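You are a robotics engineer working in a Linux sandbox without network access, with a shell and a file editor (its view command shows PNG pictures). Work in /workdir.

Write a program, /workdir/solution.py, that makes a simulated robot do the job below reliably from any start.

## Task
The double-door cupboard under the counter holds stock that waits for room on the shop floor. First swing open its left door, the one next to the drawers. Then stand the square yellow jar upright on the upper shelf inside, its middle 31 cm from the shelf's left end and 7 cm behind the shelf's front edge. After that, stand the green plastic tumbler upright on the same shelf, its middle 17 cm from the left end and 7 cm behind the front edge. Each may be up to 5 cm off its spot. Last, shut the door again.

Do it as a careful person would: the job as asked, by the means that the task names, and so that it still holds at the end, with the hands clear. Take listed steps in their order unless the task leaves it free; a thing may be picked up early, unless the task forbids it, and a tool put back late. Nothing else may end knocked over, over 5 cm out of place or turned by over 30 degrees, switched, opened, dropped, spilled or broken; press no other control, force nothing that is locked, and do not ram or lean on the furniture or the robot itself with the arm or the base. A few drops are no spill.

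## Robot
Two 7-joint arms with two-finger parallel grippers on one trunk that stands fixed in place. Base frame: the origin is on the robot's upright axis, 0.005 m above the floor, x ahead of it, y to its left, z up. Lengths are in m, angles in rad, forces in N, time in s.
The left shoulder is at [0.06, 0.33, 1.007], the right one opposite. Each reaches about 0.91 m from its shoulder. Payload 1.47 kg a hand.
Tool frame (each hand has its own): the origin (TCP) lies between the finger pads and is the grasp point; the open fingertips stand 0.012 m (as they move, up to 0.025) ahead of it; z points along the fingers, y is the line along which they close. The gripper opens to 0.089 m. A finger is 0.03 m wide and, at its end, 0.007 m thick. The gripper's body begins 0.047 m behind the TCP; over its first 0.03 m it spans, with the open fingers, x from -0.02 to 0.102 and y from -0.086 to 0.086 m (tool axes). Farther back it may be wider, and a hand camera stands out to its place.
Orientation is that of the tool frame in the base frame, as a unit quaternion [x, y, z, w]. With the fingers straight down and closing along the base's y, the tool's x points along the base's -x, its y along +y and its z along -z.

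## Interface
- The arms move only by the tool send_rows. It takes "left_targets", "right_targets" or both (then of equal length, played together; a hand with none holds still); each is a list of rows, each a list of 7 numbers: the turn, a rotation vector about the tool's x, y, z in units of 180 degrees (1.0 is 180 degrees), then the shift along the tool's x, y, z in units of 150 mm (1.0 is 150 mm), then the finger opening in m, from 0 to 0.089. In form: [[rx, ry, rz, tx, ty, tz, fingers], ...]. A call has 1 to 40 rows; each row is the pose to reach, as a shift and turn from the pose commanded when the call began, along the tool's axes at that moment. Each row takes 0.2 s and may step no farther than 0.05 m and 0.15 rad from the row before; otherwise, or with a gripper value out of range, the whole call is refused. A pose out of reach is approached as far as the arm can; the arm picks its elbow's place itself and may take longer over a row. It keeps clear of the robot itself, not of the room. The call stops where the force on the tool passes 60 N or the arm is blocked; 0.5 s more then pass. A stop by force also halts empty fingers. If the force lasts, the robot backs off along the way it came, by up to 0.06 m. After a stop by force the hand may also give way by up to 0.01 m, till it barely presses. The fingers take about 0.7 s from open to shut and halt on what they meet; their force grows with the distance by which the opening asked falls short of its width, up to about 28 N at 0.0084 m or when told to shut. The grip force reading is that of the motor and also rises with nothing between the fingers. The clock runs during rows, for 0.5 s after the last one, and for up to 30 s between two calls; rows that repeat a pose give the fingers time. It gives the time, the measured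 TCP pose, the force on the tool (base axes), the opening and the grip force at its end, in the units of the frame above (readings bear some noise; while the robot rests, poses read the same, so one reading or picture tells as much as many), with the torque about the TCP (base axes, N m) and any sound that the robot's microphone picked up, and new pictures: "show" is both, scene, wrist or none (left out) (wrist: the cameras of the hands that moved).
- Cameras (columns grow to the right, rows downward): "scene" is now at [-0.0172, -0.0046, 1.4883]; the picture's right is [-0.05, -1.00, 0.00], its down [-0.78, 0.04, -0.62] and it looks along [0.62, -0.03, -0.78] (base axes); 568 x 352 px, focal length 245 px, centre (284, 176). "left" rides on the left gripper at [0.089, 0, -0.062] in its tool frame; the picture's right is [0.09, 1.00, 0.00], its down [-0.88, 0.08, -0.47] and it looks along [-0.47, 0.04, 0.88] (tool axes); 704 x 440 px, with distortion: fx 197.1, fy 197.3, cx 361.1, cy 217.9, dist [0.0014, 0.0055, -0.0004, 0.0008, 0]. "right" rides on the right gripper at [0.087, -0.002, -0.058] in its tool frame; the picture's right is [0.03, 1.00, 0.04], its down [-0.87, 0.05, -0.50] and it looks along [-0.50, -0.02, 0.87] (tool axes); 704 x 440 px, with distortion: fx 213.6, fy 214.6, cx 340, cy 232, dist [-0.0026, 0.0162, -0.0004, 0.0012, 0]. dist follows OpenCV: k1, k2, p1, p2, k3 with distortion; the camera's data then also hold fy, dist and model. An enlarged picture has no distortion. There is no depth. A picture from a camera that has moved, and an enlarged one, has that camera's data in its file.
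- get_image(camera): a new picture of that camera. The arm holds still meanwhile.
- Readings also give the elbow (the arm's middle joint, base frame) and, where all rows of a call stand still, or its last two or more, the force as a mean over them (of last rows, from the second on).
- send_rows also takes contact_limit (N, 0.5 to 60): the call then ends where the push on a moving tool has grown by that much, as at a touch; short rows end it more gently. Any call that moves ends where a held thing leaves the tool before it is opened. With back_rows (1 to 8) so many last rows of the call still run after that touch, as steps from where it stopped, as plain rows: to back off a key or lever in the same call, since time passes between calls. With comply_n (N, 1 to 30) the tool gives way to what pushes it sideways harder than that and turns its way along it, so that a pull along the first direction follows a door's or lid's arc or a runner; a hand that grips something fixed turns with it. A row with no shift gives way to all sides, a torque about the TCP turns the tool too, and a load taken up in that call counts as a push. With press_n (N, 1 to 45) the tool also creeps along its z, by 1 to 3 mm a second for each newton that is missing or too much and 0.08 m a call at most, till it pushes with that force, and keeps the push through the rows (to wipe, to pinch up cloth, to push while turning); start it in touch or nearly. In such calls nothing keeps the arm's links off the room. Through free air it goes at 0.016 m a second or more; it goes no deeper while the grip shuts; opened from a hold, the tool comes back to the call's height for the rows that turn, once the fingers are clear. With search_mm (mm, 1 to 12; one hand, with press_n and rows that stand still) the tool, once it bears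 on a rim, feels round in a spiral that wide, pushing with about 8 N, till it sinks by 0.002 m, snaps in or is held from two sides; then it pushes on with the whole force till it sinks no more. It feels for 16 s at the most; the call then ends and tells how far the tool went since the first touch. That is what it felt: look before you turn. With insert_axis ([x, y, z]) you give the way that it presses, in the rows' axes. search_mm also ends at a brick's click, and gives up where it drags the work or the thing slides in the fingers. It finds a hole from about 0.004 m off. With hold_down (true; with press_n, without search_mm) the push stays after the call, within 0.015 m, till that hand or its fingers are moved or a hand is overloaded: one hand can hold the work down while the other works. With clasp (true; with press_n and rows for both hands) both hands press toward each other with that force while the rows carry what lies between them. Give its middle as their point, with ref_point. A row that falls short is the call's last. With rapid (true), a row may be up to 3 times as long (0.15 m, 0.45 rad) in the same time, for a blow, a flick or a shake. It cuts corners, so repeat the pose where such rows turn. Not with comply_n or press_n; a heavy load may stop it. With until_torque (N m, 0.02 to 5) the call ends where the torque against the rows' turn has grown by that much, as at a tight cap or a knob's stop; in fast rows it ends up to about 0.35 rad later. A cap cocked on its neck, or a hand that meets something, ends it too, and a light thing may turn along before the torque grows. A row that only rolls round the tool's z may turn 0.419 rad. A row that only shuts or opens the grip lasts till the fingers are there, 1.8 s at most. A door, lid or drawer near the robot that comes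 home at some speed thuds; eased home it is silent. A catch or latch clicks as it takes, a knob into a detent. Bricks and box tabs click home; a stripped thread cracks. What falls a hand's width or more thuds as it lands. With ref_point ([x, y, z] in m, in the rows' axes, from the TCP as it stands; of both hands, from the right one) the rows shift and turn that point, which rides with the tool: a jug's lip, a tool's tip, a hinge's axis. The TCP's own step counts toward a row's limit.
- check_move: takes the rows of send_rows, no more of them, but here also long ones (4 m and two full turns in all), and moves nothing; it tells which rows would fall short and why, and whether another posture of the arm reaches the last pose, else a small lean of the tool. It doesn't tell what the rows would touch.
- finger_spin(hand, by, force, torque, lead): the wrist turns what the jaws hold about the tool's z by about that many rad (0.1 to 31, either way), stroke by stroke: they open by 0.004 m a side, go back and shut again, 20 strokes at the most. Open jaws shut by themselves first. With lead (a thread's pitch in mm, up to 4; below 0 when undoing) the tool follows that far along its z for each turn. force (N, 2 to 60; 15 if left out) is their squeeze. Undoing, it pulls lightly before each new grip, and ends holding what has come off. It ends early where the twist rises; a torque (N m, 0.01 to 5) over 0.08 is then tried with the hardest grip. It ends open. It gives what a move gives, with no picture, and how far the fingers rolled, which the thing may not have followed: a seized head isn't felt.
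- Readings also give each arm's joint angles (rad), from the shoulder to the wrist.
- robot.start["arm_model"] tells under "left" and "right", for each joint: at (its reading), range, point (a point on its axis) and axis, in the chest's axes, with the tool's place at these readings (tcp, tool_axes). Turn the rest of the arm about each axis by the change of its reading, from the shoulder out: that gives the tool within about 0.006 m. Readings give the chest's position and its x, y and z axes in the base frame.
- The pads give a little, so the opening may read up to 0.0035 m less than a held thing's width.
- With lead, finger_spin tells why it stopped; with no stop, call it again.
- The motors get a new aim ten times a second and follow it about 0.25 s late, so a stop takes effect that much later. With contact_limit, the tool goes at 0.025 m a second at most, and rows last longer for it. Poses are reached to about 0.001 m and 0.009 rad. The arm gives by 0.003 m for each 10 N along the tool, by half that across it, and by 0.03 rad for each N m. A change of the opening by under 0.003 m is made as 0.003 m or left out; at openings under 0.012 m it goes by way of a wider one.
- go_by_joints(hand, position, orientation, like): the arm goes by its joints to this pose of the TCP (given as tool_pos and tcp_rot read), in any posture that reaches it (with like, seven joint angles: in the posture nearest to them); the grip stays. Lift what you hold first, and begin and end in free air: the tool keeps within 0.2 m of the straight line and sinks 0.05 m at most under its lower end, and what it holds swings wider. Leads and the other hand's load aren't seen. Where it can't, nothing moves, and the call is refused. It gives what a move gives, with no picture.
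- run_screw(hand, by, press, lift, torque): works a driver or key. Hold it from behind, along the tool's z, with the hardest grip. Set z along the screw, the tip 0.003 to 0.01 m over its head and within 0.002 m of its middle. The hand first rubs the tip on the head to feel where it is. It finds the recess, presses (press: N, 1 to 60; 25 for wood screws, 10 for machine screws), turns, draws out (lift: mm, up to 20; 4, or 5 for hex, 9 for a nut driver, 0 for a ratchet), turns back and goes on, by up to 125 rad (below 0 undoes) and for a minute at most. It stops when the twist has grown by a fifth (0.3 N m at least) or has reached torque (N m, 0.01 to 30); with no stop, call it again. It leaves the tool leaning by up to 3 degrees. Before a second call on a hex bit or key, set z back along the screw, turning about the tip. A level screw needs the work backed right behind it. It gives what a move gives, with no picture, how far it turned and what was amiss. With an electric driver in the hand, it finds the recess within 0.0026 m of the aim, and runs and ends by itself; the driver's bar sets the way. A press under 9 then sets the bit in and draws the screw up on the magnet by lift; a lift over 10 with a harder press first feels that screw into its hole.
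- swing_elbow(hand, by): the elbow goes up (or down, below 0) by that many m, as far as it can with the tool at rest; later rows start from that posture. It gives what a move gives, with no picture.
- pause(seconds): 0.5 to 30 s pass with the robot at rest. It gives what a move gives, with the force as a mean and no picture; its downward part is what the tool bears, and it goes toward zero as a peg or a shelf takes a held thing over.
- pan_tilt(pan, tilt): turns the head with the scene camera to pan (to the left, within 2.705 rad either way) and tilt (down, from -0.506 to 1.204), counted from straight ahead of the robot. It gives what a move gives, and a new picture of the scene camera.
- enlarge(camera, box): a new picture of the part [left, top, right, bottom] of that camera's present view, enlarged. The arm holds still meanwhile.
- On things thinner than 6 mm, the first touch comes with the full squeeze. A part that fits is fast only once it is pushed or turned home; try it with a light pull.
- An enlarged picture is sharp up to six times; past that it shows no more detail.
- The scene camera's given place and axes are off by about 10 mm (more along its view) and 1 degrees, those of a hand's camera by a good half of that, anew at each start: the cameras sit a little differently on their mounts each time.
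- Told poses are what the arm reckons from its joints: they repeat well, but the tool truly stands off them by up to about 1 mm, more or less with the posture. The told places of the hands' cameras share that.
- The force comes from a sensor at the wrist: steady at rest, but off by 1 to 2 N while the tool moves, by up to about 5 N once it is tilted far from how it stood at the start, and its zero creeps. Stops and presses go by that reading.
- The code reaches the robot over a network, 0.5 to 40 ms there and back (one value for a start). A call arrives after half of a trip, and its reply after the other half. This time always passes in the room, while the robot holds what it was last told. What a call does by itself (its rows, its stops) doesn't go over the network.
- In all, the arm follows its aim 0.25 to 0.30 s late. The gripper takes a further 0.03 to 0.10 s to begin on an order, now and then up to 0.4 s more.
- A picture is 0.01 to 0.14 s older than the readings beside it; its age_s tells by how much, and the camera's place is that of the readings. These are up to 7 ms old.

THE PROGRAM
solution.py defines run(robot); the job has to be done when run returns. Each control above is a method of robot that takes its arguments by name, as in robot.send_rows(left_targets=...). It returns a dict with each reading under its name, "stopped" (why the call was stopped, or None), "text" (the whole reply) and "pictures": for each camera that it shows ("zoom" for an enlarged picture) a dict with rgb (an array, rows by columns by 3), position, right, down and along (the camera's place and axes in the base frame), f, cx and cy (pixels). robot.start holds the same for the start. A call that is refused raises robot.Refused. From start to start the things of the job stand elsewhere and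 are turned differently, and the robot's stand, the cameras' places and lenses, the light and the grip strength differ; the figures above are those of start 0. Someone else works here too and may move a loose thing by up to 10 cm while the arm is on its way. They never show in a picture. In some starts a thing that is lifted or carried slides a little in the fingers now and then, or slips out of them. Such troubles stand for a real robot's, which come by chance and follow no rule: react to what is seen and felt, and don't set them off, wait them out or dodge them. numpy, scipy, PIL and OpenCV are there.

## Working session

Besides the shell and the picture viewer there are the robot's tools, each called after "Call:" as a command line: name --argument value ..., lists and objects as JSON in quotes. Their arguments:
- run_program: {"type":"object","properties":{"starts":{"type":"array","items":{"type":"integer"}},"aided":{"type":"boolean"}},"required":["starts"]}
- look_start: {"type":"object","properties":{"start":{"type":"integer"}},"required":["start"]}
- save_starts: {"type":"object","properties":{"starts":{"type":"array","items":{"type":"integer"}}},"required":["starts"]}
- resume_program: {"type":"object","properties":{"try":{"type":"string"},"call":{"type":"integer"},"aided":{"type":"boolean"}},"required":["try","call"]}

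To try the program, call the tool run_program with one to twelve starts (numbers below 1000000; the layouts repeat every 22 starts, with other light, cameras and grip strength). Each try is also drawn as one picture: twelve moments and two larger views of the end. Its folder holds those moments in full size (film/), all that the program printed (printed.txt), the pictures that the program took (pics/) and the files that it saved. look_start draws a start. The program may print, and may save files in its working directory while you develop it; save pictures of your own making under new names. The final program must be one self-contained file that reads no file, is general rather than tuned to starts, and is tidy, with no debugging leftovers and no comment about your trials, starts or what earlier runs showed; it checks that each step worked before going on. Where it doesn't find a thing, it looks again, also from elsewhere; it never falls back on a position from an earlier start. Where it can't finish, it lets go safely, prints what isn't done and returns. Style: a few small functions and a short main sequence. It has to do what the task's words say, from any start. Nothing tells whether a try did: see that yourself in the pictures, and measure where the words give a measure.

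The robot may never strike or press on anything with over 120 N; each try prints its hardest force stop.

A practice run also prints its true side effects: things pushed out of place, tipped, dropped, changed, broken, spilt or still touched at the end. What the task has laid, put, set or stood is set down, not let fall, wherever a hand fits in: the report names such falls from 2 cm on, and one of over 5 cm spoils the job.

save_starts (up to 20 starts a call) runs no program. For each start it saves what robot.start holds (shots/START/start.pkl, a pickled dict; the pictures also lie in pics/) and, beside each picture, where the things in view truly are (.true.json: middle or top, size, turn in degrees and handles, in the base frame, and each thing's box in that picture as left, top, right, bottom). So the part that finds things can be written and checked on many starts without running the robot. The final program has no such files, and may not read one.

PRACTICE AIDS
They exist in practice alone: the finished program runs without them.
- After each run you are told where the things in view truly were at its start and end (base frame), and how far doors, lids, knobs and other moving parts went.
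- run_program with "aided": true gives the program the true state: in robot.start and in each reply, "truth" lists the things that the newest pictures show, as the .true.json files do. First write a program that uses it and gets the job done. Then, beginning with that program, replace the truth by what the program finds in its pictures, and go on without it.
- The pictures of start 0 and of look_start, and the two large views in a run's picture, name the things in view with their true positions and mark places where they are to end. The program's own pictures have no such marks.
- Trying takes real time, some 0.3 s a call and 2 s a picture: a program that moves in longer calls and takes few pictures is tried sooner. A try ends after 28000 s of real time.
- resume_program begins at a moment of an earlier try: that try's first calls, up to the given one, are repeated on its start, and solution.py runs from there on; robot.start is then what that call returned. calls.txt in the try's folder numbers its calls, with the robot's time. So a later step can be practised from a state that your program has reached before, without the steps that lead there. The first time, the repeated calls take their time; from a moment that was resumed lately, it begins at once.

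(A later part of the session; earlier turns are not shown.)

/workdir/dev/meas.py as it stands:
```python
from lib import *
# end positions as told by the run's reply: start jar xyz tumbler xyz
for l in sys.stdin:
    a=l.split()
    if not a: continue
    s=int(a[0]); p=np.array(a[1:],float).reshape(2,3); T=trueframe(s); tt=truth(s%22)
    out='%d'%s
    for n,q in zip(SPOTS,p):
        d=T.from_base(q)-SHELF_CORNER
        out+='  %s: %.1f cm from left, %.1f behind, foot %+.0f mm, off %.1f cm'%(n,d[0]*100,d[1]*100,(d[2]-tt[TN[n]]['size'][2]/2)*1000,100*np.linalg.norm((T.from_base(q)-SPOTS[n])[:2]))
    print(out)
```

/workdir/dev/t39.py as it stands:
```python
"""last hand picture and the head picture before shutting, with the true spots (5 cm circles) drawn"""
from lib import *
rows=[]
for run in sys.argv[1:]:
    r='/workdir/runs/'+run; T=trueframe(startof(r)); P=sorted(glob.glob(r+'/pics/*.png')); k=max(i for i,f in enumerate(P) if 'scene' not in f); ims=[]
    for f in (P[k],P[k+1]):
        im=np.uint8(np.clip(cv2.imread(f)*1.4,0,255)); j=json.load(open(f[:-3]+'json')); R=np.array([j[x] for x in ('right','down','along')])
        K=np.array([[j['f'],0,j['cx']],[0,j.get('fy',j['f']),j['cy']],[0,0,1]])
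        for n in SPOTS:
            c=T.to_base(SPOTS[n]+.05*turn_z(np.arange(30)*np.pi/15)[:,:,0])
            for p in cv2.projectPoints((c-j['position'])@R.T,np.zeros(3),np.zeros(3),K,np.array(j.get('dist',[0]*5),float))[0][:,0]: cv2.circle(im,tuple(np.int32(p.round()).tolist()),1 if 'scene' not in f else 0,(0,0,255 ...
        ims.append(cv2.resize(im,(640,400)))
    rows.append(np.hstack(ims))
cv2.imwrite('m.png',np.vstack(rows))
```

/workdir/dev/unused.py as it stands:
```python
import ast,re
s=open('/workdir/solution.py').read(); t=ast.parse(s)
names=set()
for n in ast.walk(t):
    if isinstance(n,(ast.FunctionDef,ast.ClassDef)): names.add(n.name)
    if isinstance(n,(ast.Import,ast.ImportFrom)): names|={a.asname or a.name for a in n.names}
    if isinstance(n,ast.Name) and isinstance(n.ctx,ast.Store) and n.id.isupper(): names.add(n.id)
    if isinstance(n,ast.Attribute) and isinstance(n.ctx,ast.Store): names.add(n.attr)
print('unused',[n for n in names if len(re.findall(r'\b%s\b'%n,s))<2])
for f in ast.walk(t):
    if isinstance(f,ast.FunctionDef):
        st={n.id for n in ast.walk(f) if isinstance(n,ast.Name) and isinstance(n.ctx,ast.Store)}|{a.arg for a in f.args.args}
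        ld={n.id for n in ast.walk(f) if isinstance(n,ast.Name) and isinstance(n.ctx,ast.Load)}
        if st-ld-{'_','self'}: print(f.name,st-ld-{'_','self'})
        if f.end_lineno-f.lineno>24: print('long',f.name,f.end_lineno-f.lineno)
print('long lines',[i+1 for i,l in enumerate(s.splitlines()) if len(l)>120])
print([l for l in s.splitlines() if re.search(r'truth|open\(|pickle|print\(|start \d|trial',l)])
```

View /workdir/dev/m.png

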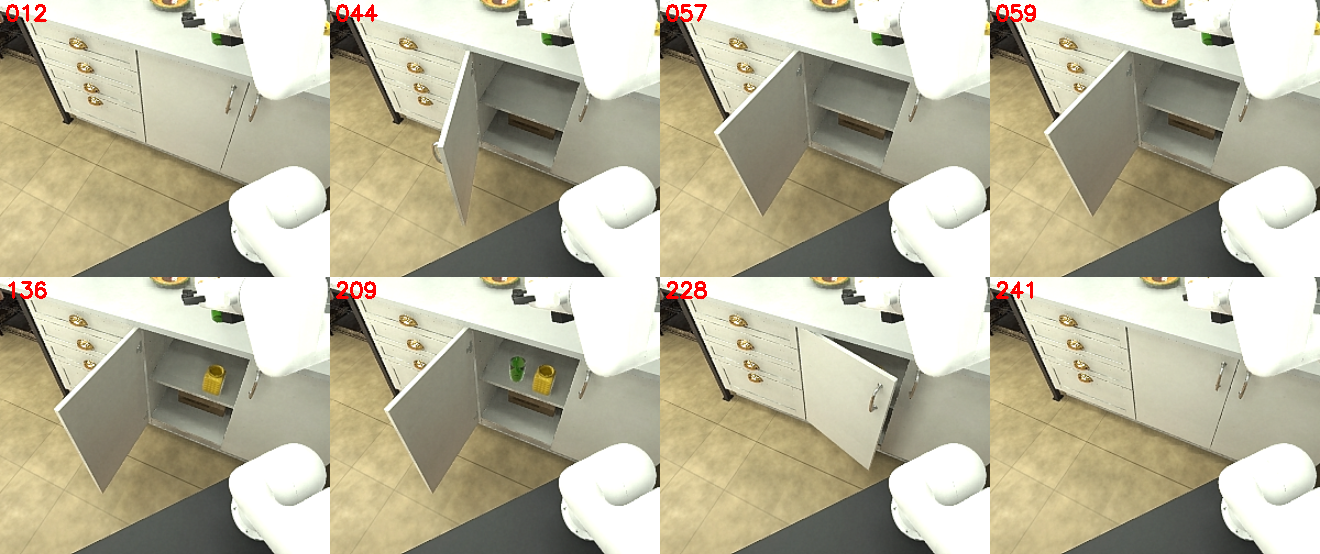

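Call:
run_program --starts '[660000,660002,660004,660006,660008,660010,660012,660014,660016,660018,660020]'

```text
start 660000: the program ran to its end; ended at 287 s after 186 calls; force stops 0; side effects: none; picture: runs/034_start660000/film.png
truly, at the start (base frame, m): left double base unit door middle [0.615, -0.09, 0.506], turned to 0.0 degrees (shut 0.0, open 108.0); square jar middle [0.698, -0.315, 0.954], turned -97.0 degrees; plastic tumbler middle [0.695, 0.005, 0.948], turned -4.0 degrees
truly, at the end (base frame, m): left double base unit door middle [0.615, -0.09, 0.506], turned to -0.0 degrees (shut 0.0, open 108.0); square jar middle [0.702, -0.202, 0.574], turned 177.0 degrees; plastic tumbler middle [0.714, -0.062, 0.568], turned -30.0 degrees
truly, parts that move: left double base unit door turns from 0 (shut) to 108 (open) degrees: 0 at the start, 0 to 73.5 on the way, -0 at the end; right double base unit door turns from 0 (shut) to 108 (open) degrees: 0 at the start, 0 to 0 on the way, 0 at the end; shop scale tare button slides from 0 (shut) to 2 (open) mm: -0 at the start, -0 to -0 on the way, -0 at the end

start 660002: the program ran to its end; ended at 271 s after 168 calls; force stops 0; side effects: none; picture: runs/034_start660002/film.png
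truly, at the start (base frame, m): left double base unit door middle [0.634, -0.102, 0.516], turned to 0.0 degrees (shut 0.0, open 108.0); square jar middle [0.758, -0.498, 0.968], turned -121.0 degrees; plastic tumbler middle [0.683, -0.139, 0.965], turned 47.0 degrees
truly, at the end (base frame, m): left double base unit door middle [0.634, -0.102, 0.516], turned to -0.0 degrees (shut 0.0, open 108.0); square jar middle [0.628, -0.245, 0.588], turned -129.0 degrees; top double base unit shelf top [0.685, -0.464, 0.526], turned -134.0 degrees; plastic tumbler middle [0.726, -0.143, 0.585], turned -17.0 degrees; shop scale tare button middle [0.428, -0.701, 0.97], slid to -0.0 (shut 0.0, open 0.002)
truly, parts that move: left double base unit door turns from 0 (shut) to 108 (open) degrees: 0 at the start, 0 to 90.1 on the way, -0 at the end; shop scale tare button slides from 0 (shut) to 2 (open) mm: -0 at the start, -0 to -0 on the way, -0 at the end; right double base unit door turns from 0 (shut) to 108 (open) degrees: 0 at the start, 0 to 0 on the way, 0 at the end; spray bottle trigger turns from 0 (shut) to 20 (open) degrees: -0 at the start, -0 to -0 on the way, -0 at the end

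start 660004: the program ran to its end; ended at 379 s after 240 calls; force stops 0; side effects: none; picture: runs/034_start660004/film.png
truly, at the start (base frame, m): left double base unit door middle [0.617, -0.414, 0.517], turned to 0.0 degrees (shut 0.0, open 108.0); square jar middle [0.457, -0.806, 0.969], turned -152.0 degrees; plastic tumbler middle [0.644, -0.548, 0.963], turned -31.0 degrees
truly, at the end (base frame, m): left double base unit door middle [0.617, -0.414, 0.517], turned to -0.0 degrees (shut 0.0, open 108.0); square jar middle [0.603, -0.558, 0.589], turned 131.0 degrees; top double base unit shelf top [0.648, -0.778, 0.527], turned -137.0 degrees
truly, parts that move: left double base unit door turns from 0 (shut) to 108 (open) degrees: 0 at the start, 0 to 90.7 on the way, -0 at the end; right double base unit door turns from 0 (shut) to 108 (open) degrees: 0 at the start, 0 to 0 on the way, 0 at the end; shop scale tare button slides from 0 (shut) to 2 (open) mm: -0 at the start, -0 to -0 on the way, -0 at the end
Trouble: the tumbler is no longer where it was

start 660006: the program ran to its end; ended at 304 s after 178 calls; force stops 0; side effects: none; picture: runs/034_start660006/film.png
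truly, at the start (base frame, m): left double base unit door middle [0.696, -0.04, 0.513], turned to 0.0 degrees (shut 0.0, open 108.0); square jar middle [0.747, -0.077, 0.966], turned -152.0 degrees; plastic tumbler middle [0.889, 0.029, 0.958], turned -172.0 degrees
truly, at the end (base frame, m): left double base unit door middle [0.696, -0.04, 0.513], turned to -0.0 degrees (shut 0.0, open 108.0); square jar middle [0.8, -0.138, 0.586], turned -171.0 degrees; plastic tumbler middle [0.788, 0.0, 0.578], turned 160.0 degrees
truly, parts that move: left double base unit door turns from 0 (shut) to 108 (open) degrees: 0 at the start, 0 to 89.9 on the way, -0 at the end; right double base unit door turns from 0 (shut) to 108 (open) degrees: 0 at the start, 0 to 0 on the way, 0 at the end
Trouble: the jar is no longer where it was

start 660008: the program ran to its end; ended at 256 s after 180 calls; force stops 0; side effects: none; picture: runs/034_start660008/film.png
truly, at the start (base frame, m): left double base unit door middle [0.625, -0.239, 0.506], turned to 0.0 degrees (shut 0.0, open 108.0); square jar middle [0.655, -0.555, 0.951], turned -73.0 degrees; plastic tumbler middle [0.767, -0.202, 0.946], turned -100.0 degrees
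truly, at the end (base frame, m): left double base unit door middle [0.625, -0.239, 0.506], turned to -0.0 degrees (shut 0.0, open 108.0); square jar middle [0.627, -0.38, 0.571], turned -137.0 degrees; top double base unit shelf top [0.686, -0.6, 0.515], turned -133.0 degrees; plastic tumbler middle [0.718, -0.277, 0.566], turned -163.0 degrees
truly, parts that move: left double base unit door turns from 0 (shut) to 108 (open) degrees: 0 at the start, 0 to 89.7 on the way, -0 at the end; right double base unit door turns from 0 (shut) to 108 (open) degrees: 0 at the start, 0 to 0 on the way, 0 at the end; shop scale tare button slides from 0 (shut) to 2 (open) mm: -0 at the start, -0 to -0 on the way, -0 at the end

start 660010: the program ran to its end; ended at 273 s after 193 calls; force stops 0; side effects: none; picture: runs/034_start660010/film.png
truly, at the start (base frame, m): left double base unit door middle [0.722, 0.035, 0.52], turned to 0.0 degrees (shut 0.0, open 108.0); square jar middle [0.794, -0.389, 0.966], turned 134.0 degrees; plastic tumbler middle [0.781, 0.019, 0.969], turned 49.0 degrees
truly, at the end (base frame, m): left double base unit door middle [0.722, 0.035, 0.52], turned to -0.0 degrees (shut 0.0, open 108.0); square jar middle [0.81, -0.078, 0.586], turned 81.0 degrees; top double base unit shelf top [0.998, -0.204, 0.53], turned -93.0 degrees; plastic tumbler middle [0.815, 0.063, 0.589], turned 76.0 degrees
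truly, parts that move: left double base unit door turns from 0 (shut) to 108 (open) degrees: 0 at the start, 0 to 89.9 on the way, -0 at the end; right double base unit door turns from 0 (shut) to 108 (open) degrees: 0 at the start, 0 to 0 on the way, 0 at the end; shop scale tare button slides from 0 (shut) to 2 (open) mm: -0 at the start, -0 to -0 on the way, -0 at the end

start 660012: the program ran to its end; ended at 340 s after 198 calls; force stops 0; side effects: none; picture: runs/034_start660012/film.png
truly, at the start (base frame, m): left double base unit door middle [0.54, -0.459, 0.519], turned to 0.0 degrees (shut 0.0, open 108.0); square jar middle [0.507, -0.808, 0.965], turned 130.0 degrees; plastic tumbler middle [0.663, -0.679, 0.96], turned 22.0 degrees
truly, at the end (base frame, m): left double base unit door middle [0.54, -0.459, 0.519], turned to -0.0 degrees (shut 0.0, open 108.0); square jar middle [0.546, -0.602, 0.585], turned 129.0 degrees; top double base unit shelf top [0.621, -0.815, 0.528], turned -129.0 degrees; plastic tumbler middle [0.636, -0.492, 0.58], turned 7.0 degrees
truly, parts that move: left double base unit door turns from 0 (shut) to 108 (open) degrees: 0 at the start, 0 to 90.9 on the way, -0 at the end; right double base unit door turns from 0 (shut) to 108 (open) degrees: 0 at the start, 0 to 0 on the way, 0 at the end; shop scale tare button slides from 0 (shut) to 2 (open) mm: -0 at the start, -0 to -0 on the way, -0 at the end

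start 660014: the program ran to its end; ended at 256 s after 168 calls; force stops 0; side effects: none; picture: runs/034_start660014/film.png
truly, at the start (base frame, m): left double base unit door middle [0.644, 0.011, 0.508], turned to 0.0 degrees (shut 0.0, open 108.0); square jar middle [0.734, -0.334, 0.956], turned -137.0 degrees; plastic tumbler middle [0.775, 0.156, 0.954], turned 13.0 degrees
truly, at the end (base frame, m): left double base unit door middle [0.644, 0.011, 0.508], turned to -0.0 degrees (shut 0.0, open 108.0); square jar middle [0.736, -0.1, 0.576], turned -175.0 degrees; top double base unit shelf top [0.924, -0.224, 0.518], turned -92.0 degrees; plastic tumbler middle [0.743, 0.04, 0.574], turned 17.0 degrees
truly, parts that move: left double base unit door turns from 0 (shut) to 108 (open) degrees: 0 at the start, 0 to 89.8 on the way, -0 at the end; right double base unit door turns from 0 (shut) to 108 (open) degrees: 0 at the start, 0 to 0 on the way, 0 at the end; shop scale tare button slides from 0 (shut) to 2 (open) mm: -0 at the start, -0 to -0 on the way, -0 at the end
Trouble: the tumbler is no longer where it was

start 660016: the program ran to its end; ended at 263 s after 179 calls; force stops 0; side effects: none; picture: runs/034_start660016/film.png
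truly, at the start (base frame, m): left double base unit door middle [0.659, -0.027, 0.502], turned to 0.0 degrees (shut 0.0, open 108.0); square jar middle [0.692, -0.341, 0.948], turned -51.0 degrees; plastic tumbler middle [0.681, -0.112, 0.95], turned 20.0 degrees
truly, at the end (base frame, m): left double base unit door middle [0.659, -0.027, 0.502], turned to -0.0 degrees (shut 0.0, open 108.0); square jar middle [0.747, -0.143, 0.568], turned -90.0 degrees; plastic tumbler middle [0.759, -0.003, 0.57], turned -15.0 degrees
truly, parts that move: left double base unit door turns from 0 (shut) to 108 (open) degrees: 0 at the start, 0 to 89.9 on the way, -0 at the end; right double base unit door turns from 0 (shut) to 108 (open) degrees: 0 at the start, 0 to 0 on the way, 0 at the end; shop scale tare button slides from 0 (shut) to 2 (open) mm: -0 at the start, -0 to -0 on the way, -0 at the end

start 660018: the program ran to its end; ended at 304 s after 180 calls; force stops 0; side effects: none; picture: runs/034_start660018/film.png
truly, at the start (base frame, m): left double base unit door middle [0.58, 0.161, 0.513], turned to 0.0 degrees (shut 0.0, open 108.0); square jar middle [0.714, -0.235, 0.963], turned 165.0 degrees; plastic tumbler middle [0.785, 0.022, 0.961], turned 86.0 degrees
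truly, at the end (base frame, m): left double base unit door middle [0.58, 0.161, 0.513], turned to -0.0 degrees (shut 0.0, open 108.0); square jar middle [0.668, 0.047, 0.583], turned 176.0 degrees; plastic tumbler middle [0.668, 0.188, 0.581], turned 70.0 degrees
truly, parts that move: left double base unit door turns from 0 (shut) to 108 (open) degrees: 0 at the start, 0 to 60.7 on the way, -0 at the end; right double base unit door turns from 0 (shut) to 108 (open) degrees: 0 at the start, 0 to 0 on the way, 0 at the end; shop scale tare button slides from 0 (shut) to 2 (open) mm: -0 at the start, -0 to -0 on the way, -0 at the end
Trouble: the tumbler is no longer where it was

start 660020: the program ran to its end; ended at 254 s after 161 calls; force stops 0; side effects: none; picture: runs/034_start660020/film.png
truly, at the start (base frame, m): left double base unit door middle [0.618, 0.377, 0.511], turned to 0.0 degrees (shut 0.0, open 108.0); square jar middle [0.813, 0.112, 0.958], turned -124.0 degrees; plastic tumbler middle [0.915, 0.259, 0.957], turned -99.0 degrees
truly, at the end (base frame, m): left double base unit door middle [0.618, 0.377, 0.511], turned to -0.0 degrees (shut 0.0, open 108.0); square jar middle [0.72, 0.277, 0.578], turned -86.0 degrees; top double base unit shelf top [0.921, 0.174, 0.521], turned -86.0 degrees; plastic tumbler middle [0.699, 0.415, 0.577], turned -80.0 degrees
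truly, parts that move: left double base unit door turns from 0 (shut) to 108 (open) degrees: 0 at the start, 0 to 69.6 on the way, -0 at the end; right double base unit door turns from 0 (shut) to 108 (open) degrees: 0 at the start, 0 to 0 on the way, 0 at the end; shop scale tare button slides from 0 (shut) to 2 (open) mm: -0 at the start, -0 to -0 on the way, -0 at the end
```

```bash
cd /workdir/dev && python3 meas.py <<'E' | sed 's/ cm from left//g; s/ behind//g'
660000 0.702 -0.202 0.574 0.714 -0.062 0.568
660002 0.628 -0.245 0.588 0.726 -0.143 0.585
660006 0.8 -0.138 0.586 0.788 0.0 0.578
660008 0.627 -0.38 0.571 0.718 -0.277 0.566
660010 0.81 -0.078 0.586 0.815 0.063 0.589
660012 0.546 -0.602 0.585 0.636 -0.492 0.58
660014 0.736 -0.1 0.576 0.743 0.04 0.574
660016 0.747 -0.143 0.568 0.759 -0.003 0.57
660018 0.668 0.047 0.583 0.668 0.188 0.581
660020 0.72 0.277 0.578 0.699 0.415 0.577
E
python3 t39.py 034_start660004
```

```text
660000  jar: 31.0, 6.9, foot -1 mm, off 0.1 cm  tumbler: 16.9, 7.2, foot -0 mm, off 0.2 cm
660002  jar: 30.9, 7.0, foot +1 mm, off 0.1 cm  tumbler: 16.8, 7.0, foot +1 mm, off 0.2 cm
660006  jar: 31.0, 7.0, foot +0 mm, off 0.0 cm  tumbler: 17.2, 7.1, foot +0 mm, off 0.2 cm
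660008  jar: 30.6, 7.2, foot -0 mm, off 0.4 cm  tumbler: 16.9, 6.9, foot -1 mm, off 0.2 cm
660010  jar: 31.2, 6.9, foot -0 mm, off 0.2 cm  tumbler: 17.1, 6.6, foot +0 mm, off 0.4 cm
660012  jar: 31.0, 7.0, foot -0 mm, off 0.0 cm  tumbler: 16.8, 7.0, foot -0 mm, off 0.2 cm
660014  jar: 31.1, 7.1, foot -1 mm, off 0.1 cm  tumbler: 17.1, 7.2, foot -1 mm, off 0.3 cm
660016  jar: 31.1, 7.2, foot -0 mm, off 0.3 cm  tumbler: 17.1, 7.2, foot -1 mm, off 0.3 cm
660018  jar: 31.1, 7.1, foot -0 mm, off 0.1 cm  tumbler: 17.0, 6.1, foot -1 mm, off 0.9 cm
660020  jar: 31.0, 7.0, foot -0 mm, off 0.0 cm  tumbler: 17.1, 5.9, foot +0 mm, off 1.1 cm
```

View /workdir/dev/m.png

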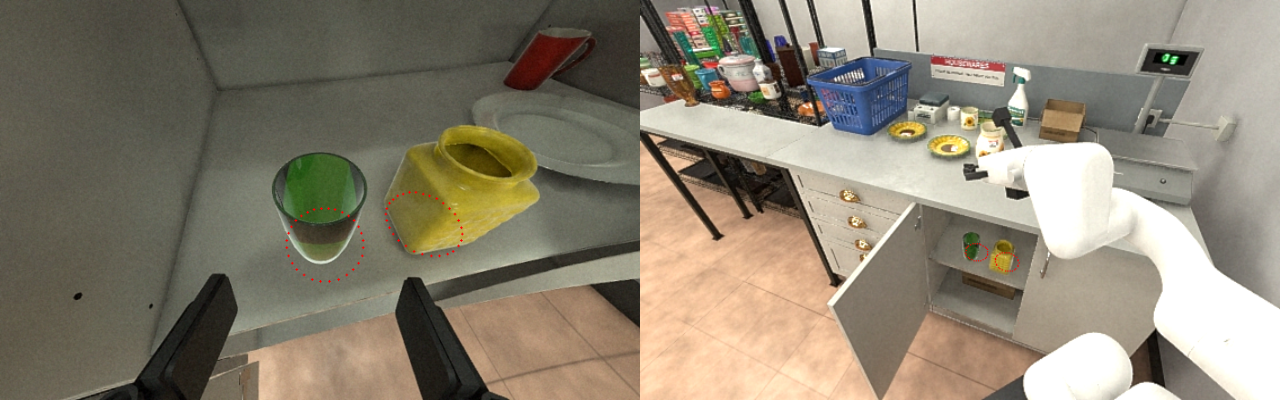

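Call:
run_program --starts '[660001,660003,660005,660007,660009,660011,660013,660015,660017,660019,660021]'

```text
start 660001: the program ran to its end; ended at 349 s after 222 calls; force stops 0; side effects: none; picture: runs/035_start660001/film.png
truly, at the start (base frame, m): left double base unit door middle [0.564, -0.063, 0.516], turned to 0.0 degrees (shut 0.0, open 108.0); square jar middle [0.673, -0.348, 0.964], turned -33.0 degrees; plastic tumbler middle [0.706, -0.002, 0.963], turned -82.0 degrees
truly, at the end (base frame, m): left double base unit door middle [0.564, -0.063, 0.516], turned to -0.0 degrees (shut 0.0, open 108.0); square jar middle [0.575, -0.21, 0.584], turned -55.0 degrees; plastic tumbler middle [0.66, -0.096, 0.583], turned -154.0 degrees; shop scale tare button middle [0.418, -0.683, 0.969], slid to -0.0 (shut 0.0, open 0.002)
truly, parts that move: left double base unit door turns from 0 (shut) to 108 (open) degrees: 0 at the start, 0 to 90.2 on the way, -0 at the end; shop scale tare button slides from 0 (shut) to 2 (open) mm: -0 at the start, -0 to -0 on the way, -0 at the end; right double base unit door turns from 0 (shut) to 108 (open) degrees: 0 at the start, 0 to 0 on the way, 0 at the end
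Trouble: the jar has slipped

start 660003: the program ran to its end; ended at 264 s after 170 calls; force stops 0; side effects: none; picture: runs/035_start660003/film.png
truly, at the start (base frame, m): left double base unit door middle [0.665, -0.261, 0.511], turned to 0.0 degrees (shut 0.0, open 108.0); square jar middle [0.681, -0.632, 0.961], turned 65.0 degrees; plastic tumbler middle [0.735, -0.416, 0.953], turned 169.0 degrees
truly, at the end (base frame, m): left double base unit door middle [0.665, -0.261, 0.511], turned to -0.0 degrees (shut 0.0, open 108.0); square jar middle [0.667, -0.406, 0.581], turned 50.0 degrees; top double base unit shelf top [0.734, -0.62, 0.521], turned -131.0 degrees; plastic tumbler middle [0.76, -0.299, 0.573], turned 123.0 degrees
truly, parts that move: left double base unit door turns from 0 (shut) to 108 (open) degrees: 0 at the start, 0 to 89.9 on the way, -0 at the end; right double base unit door turns from 0 (shut) to 108 (open) degrees: 0 at the start, 0 to 0 on the way, 0 at the end; shop scale tare button slides from 0 (shut) to 2 (open) mm: -0 at the start, -0 to -0 on the way, -0 at the end

start 660005: the program ran to its end; ended at 329 s after 209 calls; force stops 0; side effects: none; picture: runs/035_start660005/film.png
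truly, at the start (base frame, m): left double base unit door middle [0.648, -0.224, 0.509], turned to 0.0 degrees (shut 0.0, open 108.0); square jar middle [0.622, -0.502, 0.958], turned -142.0 degrees; plastic tumbler middle [0.797, -0.138, 0.952], turned 119.0 degrees
truly, at the end (base frame, m): left double base unit door middle [0.648, -0.224, 0.509], turned to -0.0 degrees (shut 0.0, open 108.0); square jar middle [0.643, -0.369, 0.578], turned -136.0 degrees; top double base unit shelf top [0.703, -0.585, 0.519], turned -133.0 degrees; plastic tumbler middle [0.739, -0.267, 0.572], turned 48.0 degrees
truly, parts that move: left double base unit door turns from 0 (shut) to 108 (open) degrees: 0 at the start, 0 to 90.2 on the way, -0 at the end; right double base unit door turns from 0 (shut) to 108 (open) degrees: 0 at the start, 0 to 0 on the way, 0 at the end; shop scale tare button slides from 0 (shut) to 2 (open) mm: -0 at the start, -0 to -0 on the way, -0 at the end
Trouble: the jar has slipped

start 660007: the program ran to its end; ended at 324 s after 184 calls; force stops 0; side effects: none; picture: runs/035_start660007/film.png
truly, at the start (base frame, m): left double base unit door middle [0.663, 0.183, 0.51], turned to 0.0 degrees (shut 0.0, open 108.0); square jar middle [0.843, -0.2, 0.956], turned -96.0 degrees; plastic tumbler middle [0.673, 0.318, 0.958], turned 32.0 degrees
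truly, at the end (base frame, m): left double base unit door middle [0.663, 0.183, 0.51], turned to -0.0 degrees (shut 0.0, open 108.0); square jar middle [0.756, 0.072, 0.576], turned -103.0 degrees; top double base unit shelf top [0.946, -0.048, 0.519], turned -91.0 degrees; plastic tumbler middle [0.759, 0.214, 0.578], turned 28.0 degrees
truly, parts that move: left double base unit door turns from 0 (shut) to 108 (open) degrees: 0 at the start, 0 to 90.1 on the way, -0 at the end; right double base unit door turns from 0 (shut) to 108 (open) degrees: 0 at the start, 0 to 0 on the way, 0 at the end; shop scale tare button slides from 0 (shut) to 2 (open) mm: -0 at the start, -0 to -0 on the way, -0 at the end
Trouble: the jar has slipped

start 660009: the program ran to its end; ended at 264 s after 167 calls; force stops 0; side effects: none; picture: runs/035_start660009/film.png
truly, at the start (base frame, m): left double base unit door middle [0.68, -0.045, 0.515], turned to 0.0 degrees (shut 0.0, open 108.0); square jar middle [0.88, -0.255, 0.965], turned -103.0 degrees; plastic tumbler middle [0.844, 0.137, 0.96], turned -9.0 degrees
truly, at the end (base frame, m): left double base unit door middle [0.68, -0.045, 0.515], turned to -0.0 degrees (shut 0.0, open 108.0); square jar middle [0.777, -0.148, 0.585], turned -84.0 degrees; top double base unit shelf top [0.974, -0.262, 0.524], turned -88.0 degrees; plastic tumbler middle [0.775, -0.01, 0.58], turned 10.0 degrees
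truly, parts that move: left double base unit door turns from 0 (shut) to 108 (open) degrees: 0 at the start, 0 to 90 on the way, -0 at the end; right double base unit door turns from 0 (shut) to 108 (open) degrees: 0 at the start, 0 to 0 on the way, 0 at the end; shop scale tare button slides from 0 (shut) to 2 (open) mm: -0 at the start, -0 to -0 on the way, -0 at the end; top drawer slides from 0 (shut) to 475 (open) mm: 0 at the start, 0 to 0 on the way, 0 at the end

start 660011: the program ran to its end; ended at 277 s after 182 calls; force stops 0; side effects: none; picture: runs/035_start660011/film.png
truly, at the start (base frame, m): left double base unit door middle [0.624, -0.203, 0.511], turned to 0.0 degrees (shut 0.0, open 108.0); square jar middle [0.617, -0.477, 0.956], turned 153.0 degrees; plastic tumbler middle [0.766, -0.173, 0.958], turned 92.0 degrees
truly, at the end (base frame, m): left double base unit door middle [0.624, -0.203, 0.511], turned to -0.0 degrees (shut 0.0, open 108.0); square jar middle [0.626, -0.346, 0.576], turned 51.0 degrees; top double base unit shelf top [0.698, -0.561, 0.52], turned -130.0 degrees; plastic tumbler middle [0.718, -0.241, 0.578], turned 27.0 degrees
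truly, parts that move: left double base unit door turns from 0 (shut) to 108 (open) degrees: 0 at the start, 0 to 90 on the way, -0 at the end; right double base unit door turns from 0 (shut) to 108 (open) degrees: 0 at the start, 0 to 0 on the way, 0 at the end; shop scale tare button slides from 0 (shut) to 2 (open) mm: -0 at the start, -0 to -0 on the way, -0 at the end; top drawer slides from 0 (shut) to 475 (open) mm: 0 at the start, 0 to 0 on the way, 0 at the end
Trouble: the tumbler is no longer where it was

start 660013: the program ran to its end; ended at 394 s after 265 calls; force stops 0; side effects: none; picture: runs/035_start660013/film.png
truly, at the start (base frame, m): left double base unit door middle [0.713, -0.15, 0.512], turned to 0.0 degrees (shut 0.0, open 108.0); square jar middle [0.536, -0.522, 0.964], turned -47.0 degrees; plastic tumbler middle [0.661, -0.296, 0.955], turned 27.0 degrees
truly, at the end (base frame, m): left double base unit door middle [0.713, -0.15, 0.512], turned to -0.0 degrees (shut 0.0, open 108.0); square jar middle [0.709, -0.296, 0.584], turned -152.0 degrees; top double base unit shelf top [0.769, -0.511, 0.522], turned -133.0 degrees; plastic tumbler middle [0.807, -0.19, 0.575], turned -5.0 degrees
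truly, parts that move: left double base unit door turns from 0 (shut) to 108 (open) degrees: 0 at the start, 0 to 90.1 on the way, -0 at the end; right double base unit door turns from 0 (shut) to 108 (open) degrees: 0 at the start, 0 to 0 on the way, 0 at the end; shop scale tare button slides from 0 (shut) to 2 (open) mm: -0 at the start, -0 to -0 on the way, -0 at the end
Trouble: the jar has slipped

start 660015: the program ran to its end; ended at 315 s after 201 calls; force stops 0; side effects: none; picture: runs/035_start660015/film.png
truly, at the start (base frame, m): left double base unit door middle [0.672, -0.036, 0.507], turned to 0.0 degrees (shut 0.0, open 108.0); square jar middle [0.662, -0.284, 0.954], turned 105.0 degrees; plastic tumbler middle [0.796, -0.147, 0.95], turned 31.0 degrees
truly, at the end (base frame, m): left double base unit door middle [0.672, -0.036, 0.507], turned to -0.0 degrees (shut 0.0, open 108.0); square jar middle [0.678, -0.18, 0.574], turned 154.0 degrees; top double base unit shelf top [0.751, -0.393, 0.516], turned -130.0 degrees; plastic tumbler middle [0.767, -0.073, 0.57], turned -13.0 degrees; shop scale tare button middle [0.52, -0.643, 0.96], slid to -0.0 (shut 0.0, open 0.002)
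truly, parts that move: left double base unit door turns from 0 (shut) to 108 (open) degrees: 0 at the start, 0 to 90 on the way, -0 at the end; shop scale tare button slides from 0 (shut) to 2 (open) mm: -0 at the start, -0 to -0 on the way, -0 at the end; right double base unit door turns from 0 (shut) to 108 (open) degrees: 0 at the start, 0 to 0 on the way, 0 at the end
Trouble: the jar is no longer where it was

start 660017: the program ran to its end; ended at 298 s after 206 calls; force stops 0; side effects: none; picture: runs/035_start660017/film.png
truly, at the start (base frame, m): left double base unit door middle [0.597, -0.266, 0.501], turned to 0.0 degrees (shut 0.0, open 108.0); square jar middle [0.427, -0.482, 0.949], turned -115.0 degrees; plastic tumbler middle [0.741, -0.162, 0.942], turned -62.0 degrees
truly, at the end (base frame, m): left double base unit door middle [0.597, -0.266, 0.501], turned to -0.0 degrees (shut 0.0, open 108.0); square jar middle [0.585, -0.411, 0.569], turned -47.0 degrees; top double base unit shelf top [0.633, -0.629, 0.511], turned -136.0 degrees; plastic tumbler middle [0.687, -0.316, 0.562], turned -143.0 degrees
truly, parts that move: left double base unit door turns from 0 (shut) to 108 (open) degrees: 0 at the start, 0 to 90.4 on the way, -0 at the end; right double base unit door turns from 0 (shut) to 108 (open) degrees: 0 at the start, 0 to 0 on the way, 0 at the end; shop scale tare button slides from 0 (shut) to 2 (open) mm: -0 at the start, -0 to -0 on the way, -0 at the end
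Trouble: the tumbler is no longer where it was

start 660019: the program ran to its end; ended at 261 s after 175 calls; force stops 0; side effects: none; picture: runs/035_start660019/film.png
truly, at the start (base frame, m): left double base unit door middle [0.694, -0.066, 0.51], turned to 0.0 degrees (shut 0.0, open 108.0); square jar middle [0.785, -0.395, 0.955], turned -41.0 degrees; plastic tumbler middle [0.828, 0.065, 0.956], turned 87.0 degrees
truly, at the end (base frame, m): left double base unit door middle [0.694, -0.066, 0.51], turned to -0.0 degrees (shut 0.0, open 108.0); square jar middle [0.796, -0.169, 0.575], turned -83.0 degrees; plastic tumbler middle [0.786, -0.029, 0.576], turned 48.0 degrees
truly, parts that move: left double base unit door turns from 0 (shut) to 108 (open) degrees: 0 at the start, 0 to 90 on the way, -0 at the end; right double base unit door turns from 0 (shut) to 108 (open) degrees: 0 at the start, 0 to 0 on the way, 0 at the end; shop scale tare button slides from 0 (shut) to 2 (open) mm: -0 at the start, -0 to -0 on the way, -0 at the end

start 660021: the program ran to its end; ended at 293 s after 167 calls; force stops 0; side effects: none; picture: runs/035_start660021/film.png
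truly, at the start (base frame, m): left double base unit door middle [0.628, 0.192, 0.507], turned to 0.0 degrees (shut 0.0, open 108.0); square jar middle [0.86, -0.032, 0.957], turned 93.0 degrees; plastic tumbler middle [0.766, 0.389, 0.955], turned -26.0 degrees
truly, at the end (base frame, m): left double base unit door middle [0.628, 0.192, 0.507], turned to -0.0 degrees (shut 0.0, open 108.0); square jar middle [0.724, 0.085, 0.577], turned 76.0 degrees; top double base unit shelf top [0.917, -0.032, 0.517], turned -90.0 degrees; plastic tumbler middle [0.723, 0.224, 0.575], turned -30.0 degrees
truly, parts that move: left double base unit door turns from 0 (shut) to 108 (open) degrees: 0 at the start, 0 to 75.3 on the way, -0 at the end; right double base unit door turns from 0 (shut) to 108 (open) degrees: 0 at the start, 0 to 0 on the way, 0 at the end; shop scale tare button slides from 0 (shut) to 2 (open) mm: -0 at the start, -0 to -0 on the way, -0 at the end; top drawer slides from 0 (shut) to 475 (open) mm: 0 at the start, 0 to 0 on the way, 0 at the end
```

```bash
cd /workdir/dev && python3 meas.py <<'E' | sed 's/ cm from left//g; s/ behind//g'
660001 0.575 -0.21 0.584 0.66 -0.096 0.583
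660003 0.667 -0.406 0.581 0.76 -0.299 0.573
660005 0.643 -0.369 0.578 0.739 -0.267 0.572
660007 0.756 0.072 0.576 0.759 0.214 0.578
660009 0.777 -0.148 0.585 0.775 -0.01 0.58
660011 0.626 -0.346 0.576 0.718 -0.241 0.578
660013 0.709 -0.296 0.584 0.807 -0.19 0.575
660015 0.678 -0.18 0.574 0.767 -0.073 0.57
660017 0.585 -0.411 0.569 0.687 -0.316 0.562
660019 0.796 -0.169 0.575 0.786 -0.029 0.576
660021 0.724 0.085 0.577 0.723 0.224 0.575
E
md5sum ../solution.py final_c.py ../runs/035_start660021/solution.py; python3 unused.py; grep -n -e 'open(' -e truth -e pickle -e DEV ../solution.py
cd ../runs; for k in 'has slipped' 'left the' 'no longer where' 'Not done'; do echo "$k: $(grep -l "$k" 03[2-5]_*/printed.txt | wc -l) tries"; done; cat 03[2-5]_*/printed.txt | cut -c1-70 | sort | uniq -c
```

```text
660001  jar: 31.1, 7.6, foot -0 mm, off 0.6 cm  tumbler: 16.9, 7.1, foot -1 mm, off 0.1 cm
660003  jar: 31.1, 7.2, foot -0 mm, off 0.3 cm  tumbler: 16.9, 7.1, foot -1 mm, off 0.2 cm
660005  jar: 31.1, 7.1, foot -0 mm, off 0.2 cm  tumbler: 17.1, 7.0, foot -1 mm, off 0.1 cm
660007  jar: 31.2, 7.1, foot -0 mm, off 0.2 cm  tumbler: 17.0, 7.1, foot +0 mm, off 0.1 cm
660009  jar: 30.9, 7.0, foot -1 mm, off 0.1 cm  tumbler: 17.1, 7.2, foot -0 mm, off 0.2 cm
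660011  jar: 31.0, 7.0, foot -0 mm, off 0.0 cm  tumbler: 17.0, 7.1, foot -0 mm, off 0.2 cm
660013  jar: 31.2, 7.2, foot +1 mm, off 0.3 cm  tumbler: 16.8, 7.0, foot +0 mm, off 0.2 cm
660015  jar: 31.0, 7.1, foot -0 mm, off 0.1 cm  tumbler: 17.1, 7.1, foot -0 mm, off 0.2 cm
660017  jar: 31.2, 7.2, foot -0 mm, off 0.3 cm  tumbler: 17.3, 7.3, foot +0 mm, off 0.4 cm
660019  jar: 31.2, 7.1, foot -0 mm, off 0.2 cm  tumbler: 17.2, 6.9, foot -0 mm, off 0.2 cm
660021  jar: 31.0, 7.1, foot -0 mm, off 0.1 cm  tumbler: 17.1, 7.0, foot -0 mm, off 0.1 cm
9e55d13dcc286eb619fbe3eca1fa36a2  ../solution.py
9e55d13dcc286eb619fbe3eca1fa36a2  final_c.py
9e55d13dcc286eb619fbe3eca1fa36a2  ../runs/035_start660021/solution.py
unused ['run']
long route 33
long lines []
['            print("Trouble:", trouble)', '        print("Not done:", "; ".join(title for title, _ in steps))']
has slipped: 5 tries
left the: 1 tries
no longer where: 13 tries
Not done: 0 tries
      1 Trouble: stopped in row 3 (right hand): the held thing left the tool; 
      1 Trouble: the jar has left the fingers
      6 Trouble: the jar has slipped
      6 Trouble: the jar is no longer where it was
      7 Trouble: the tumbler is no longer where it was
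```

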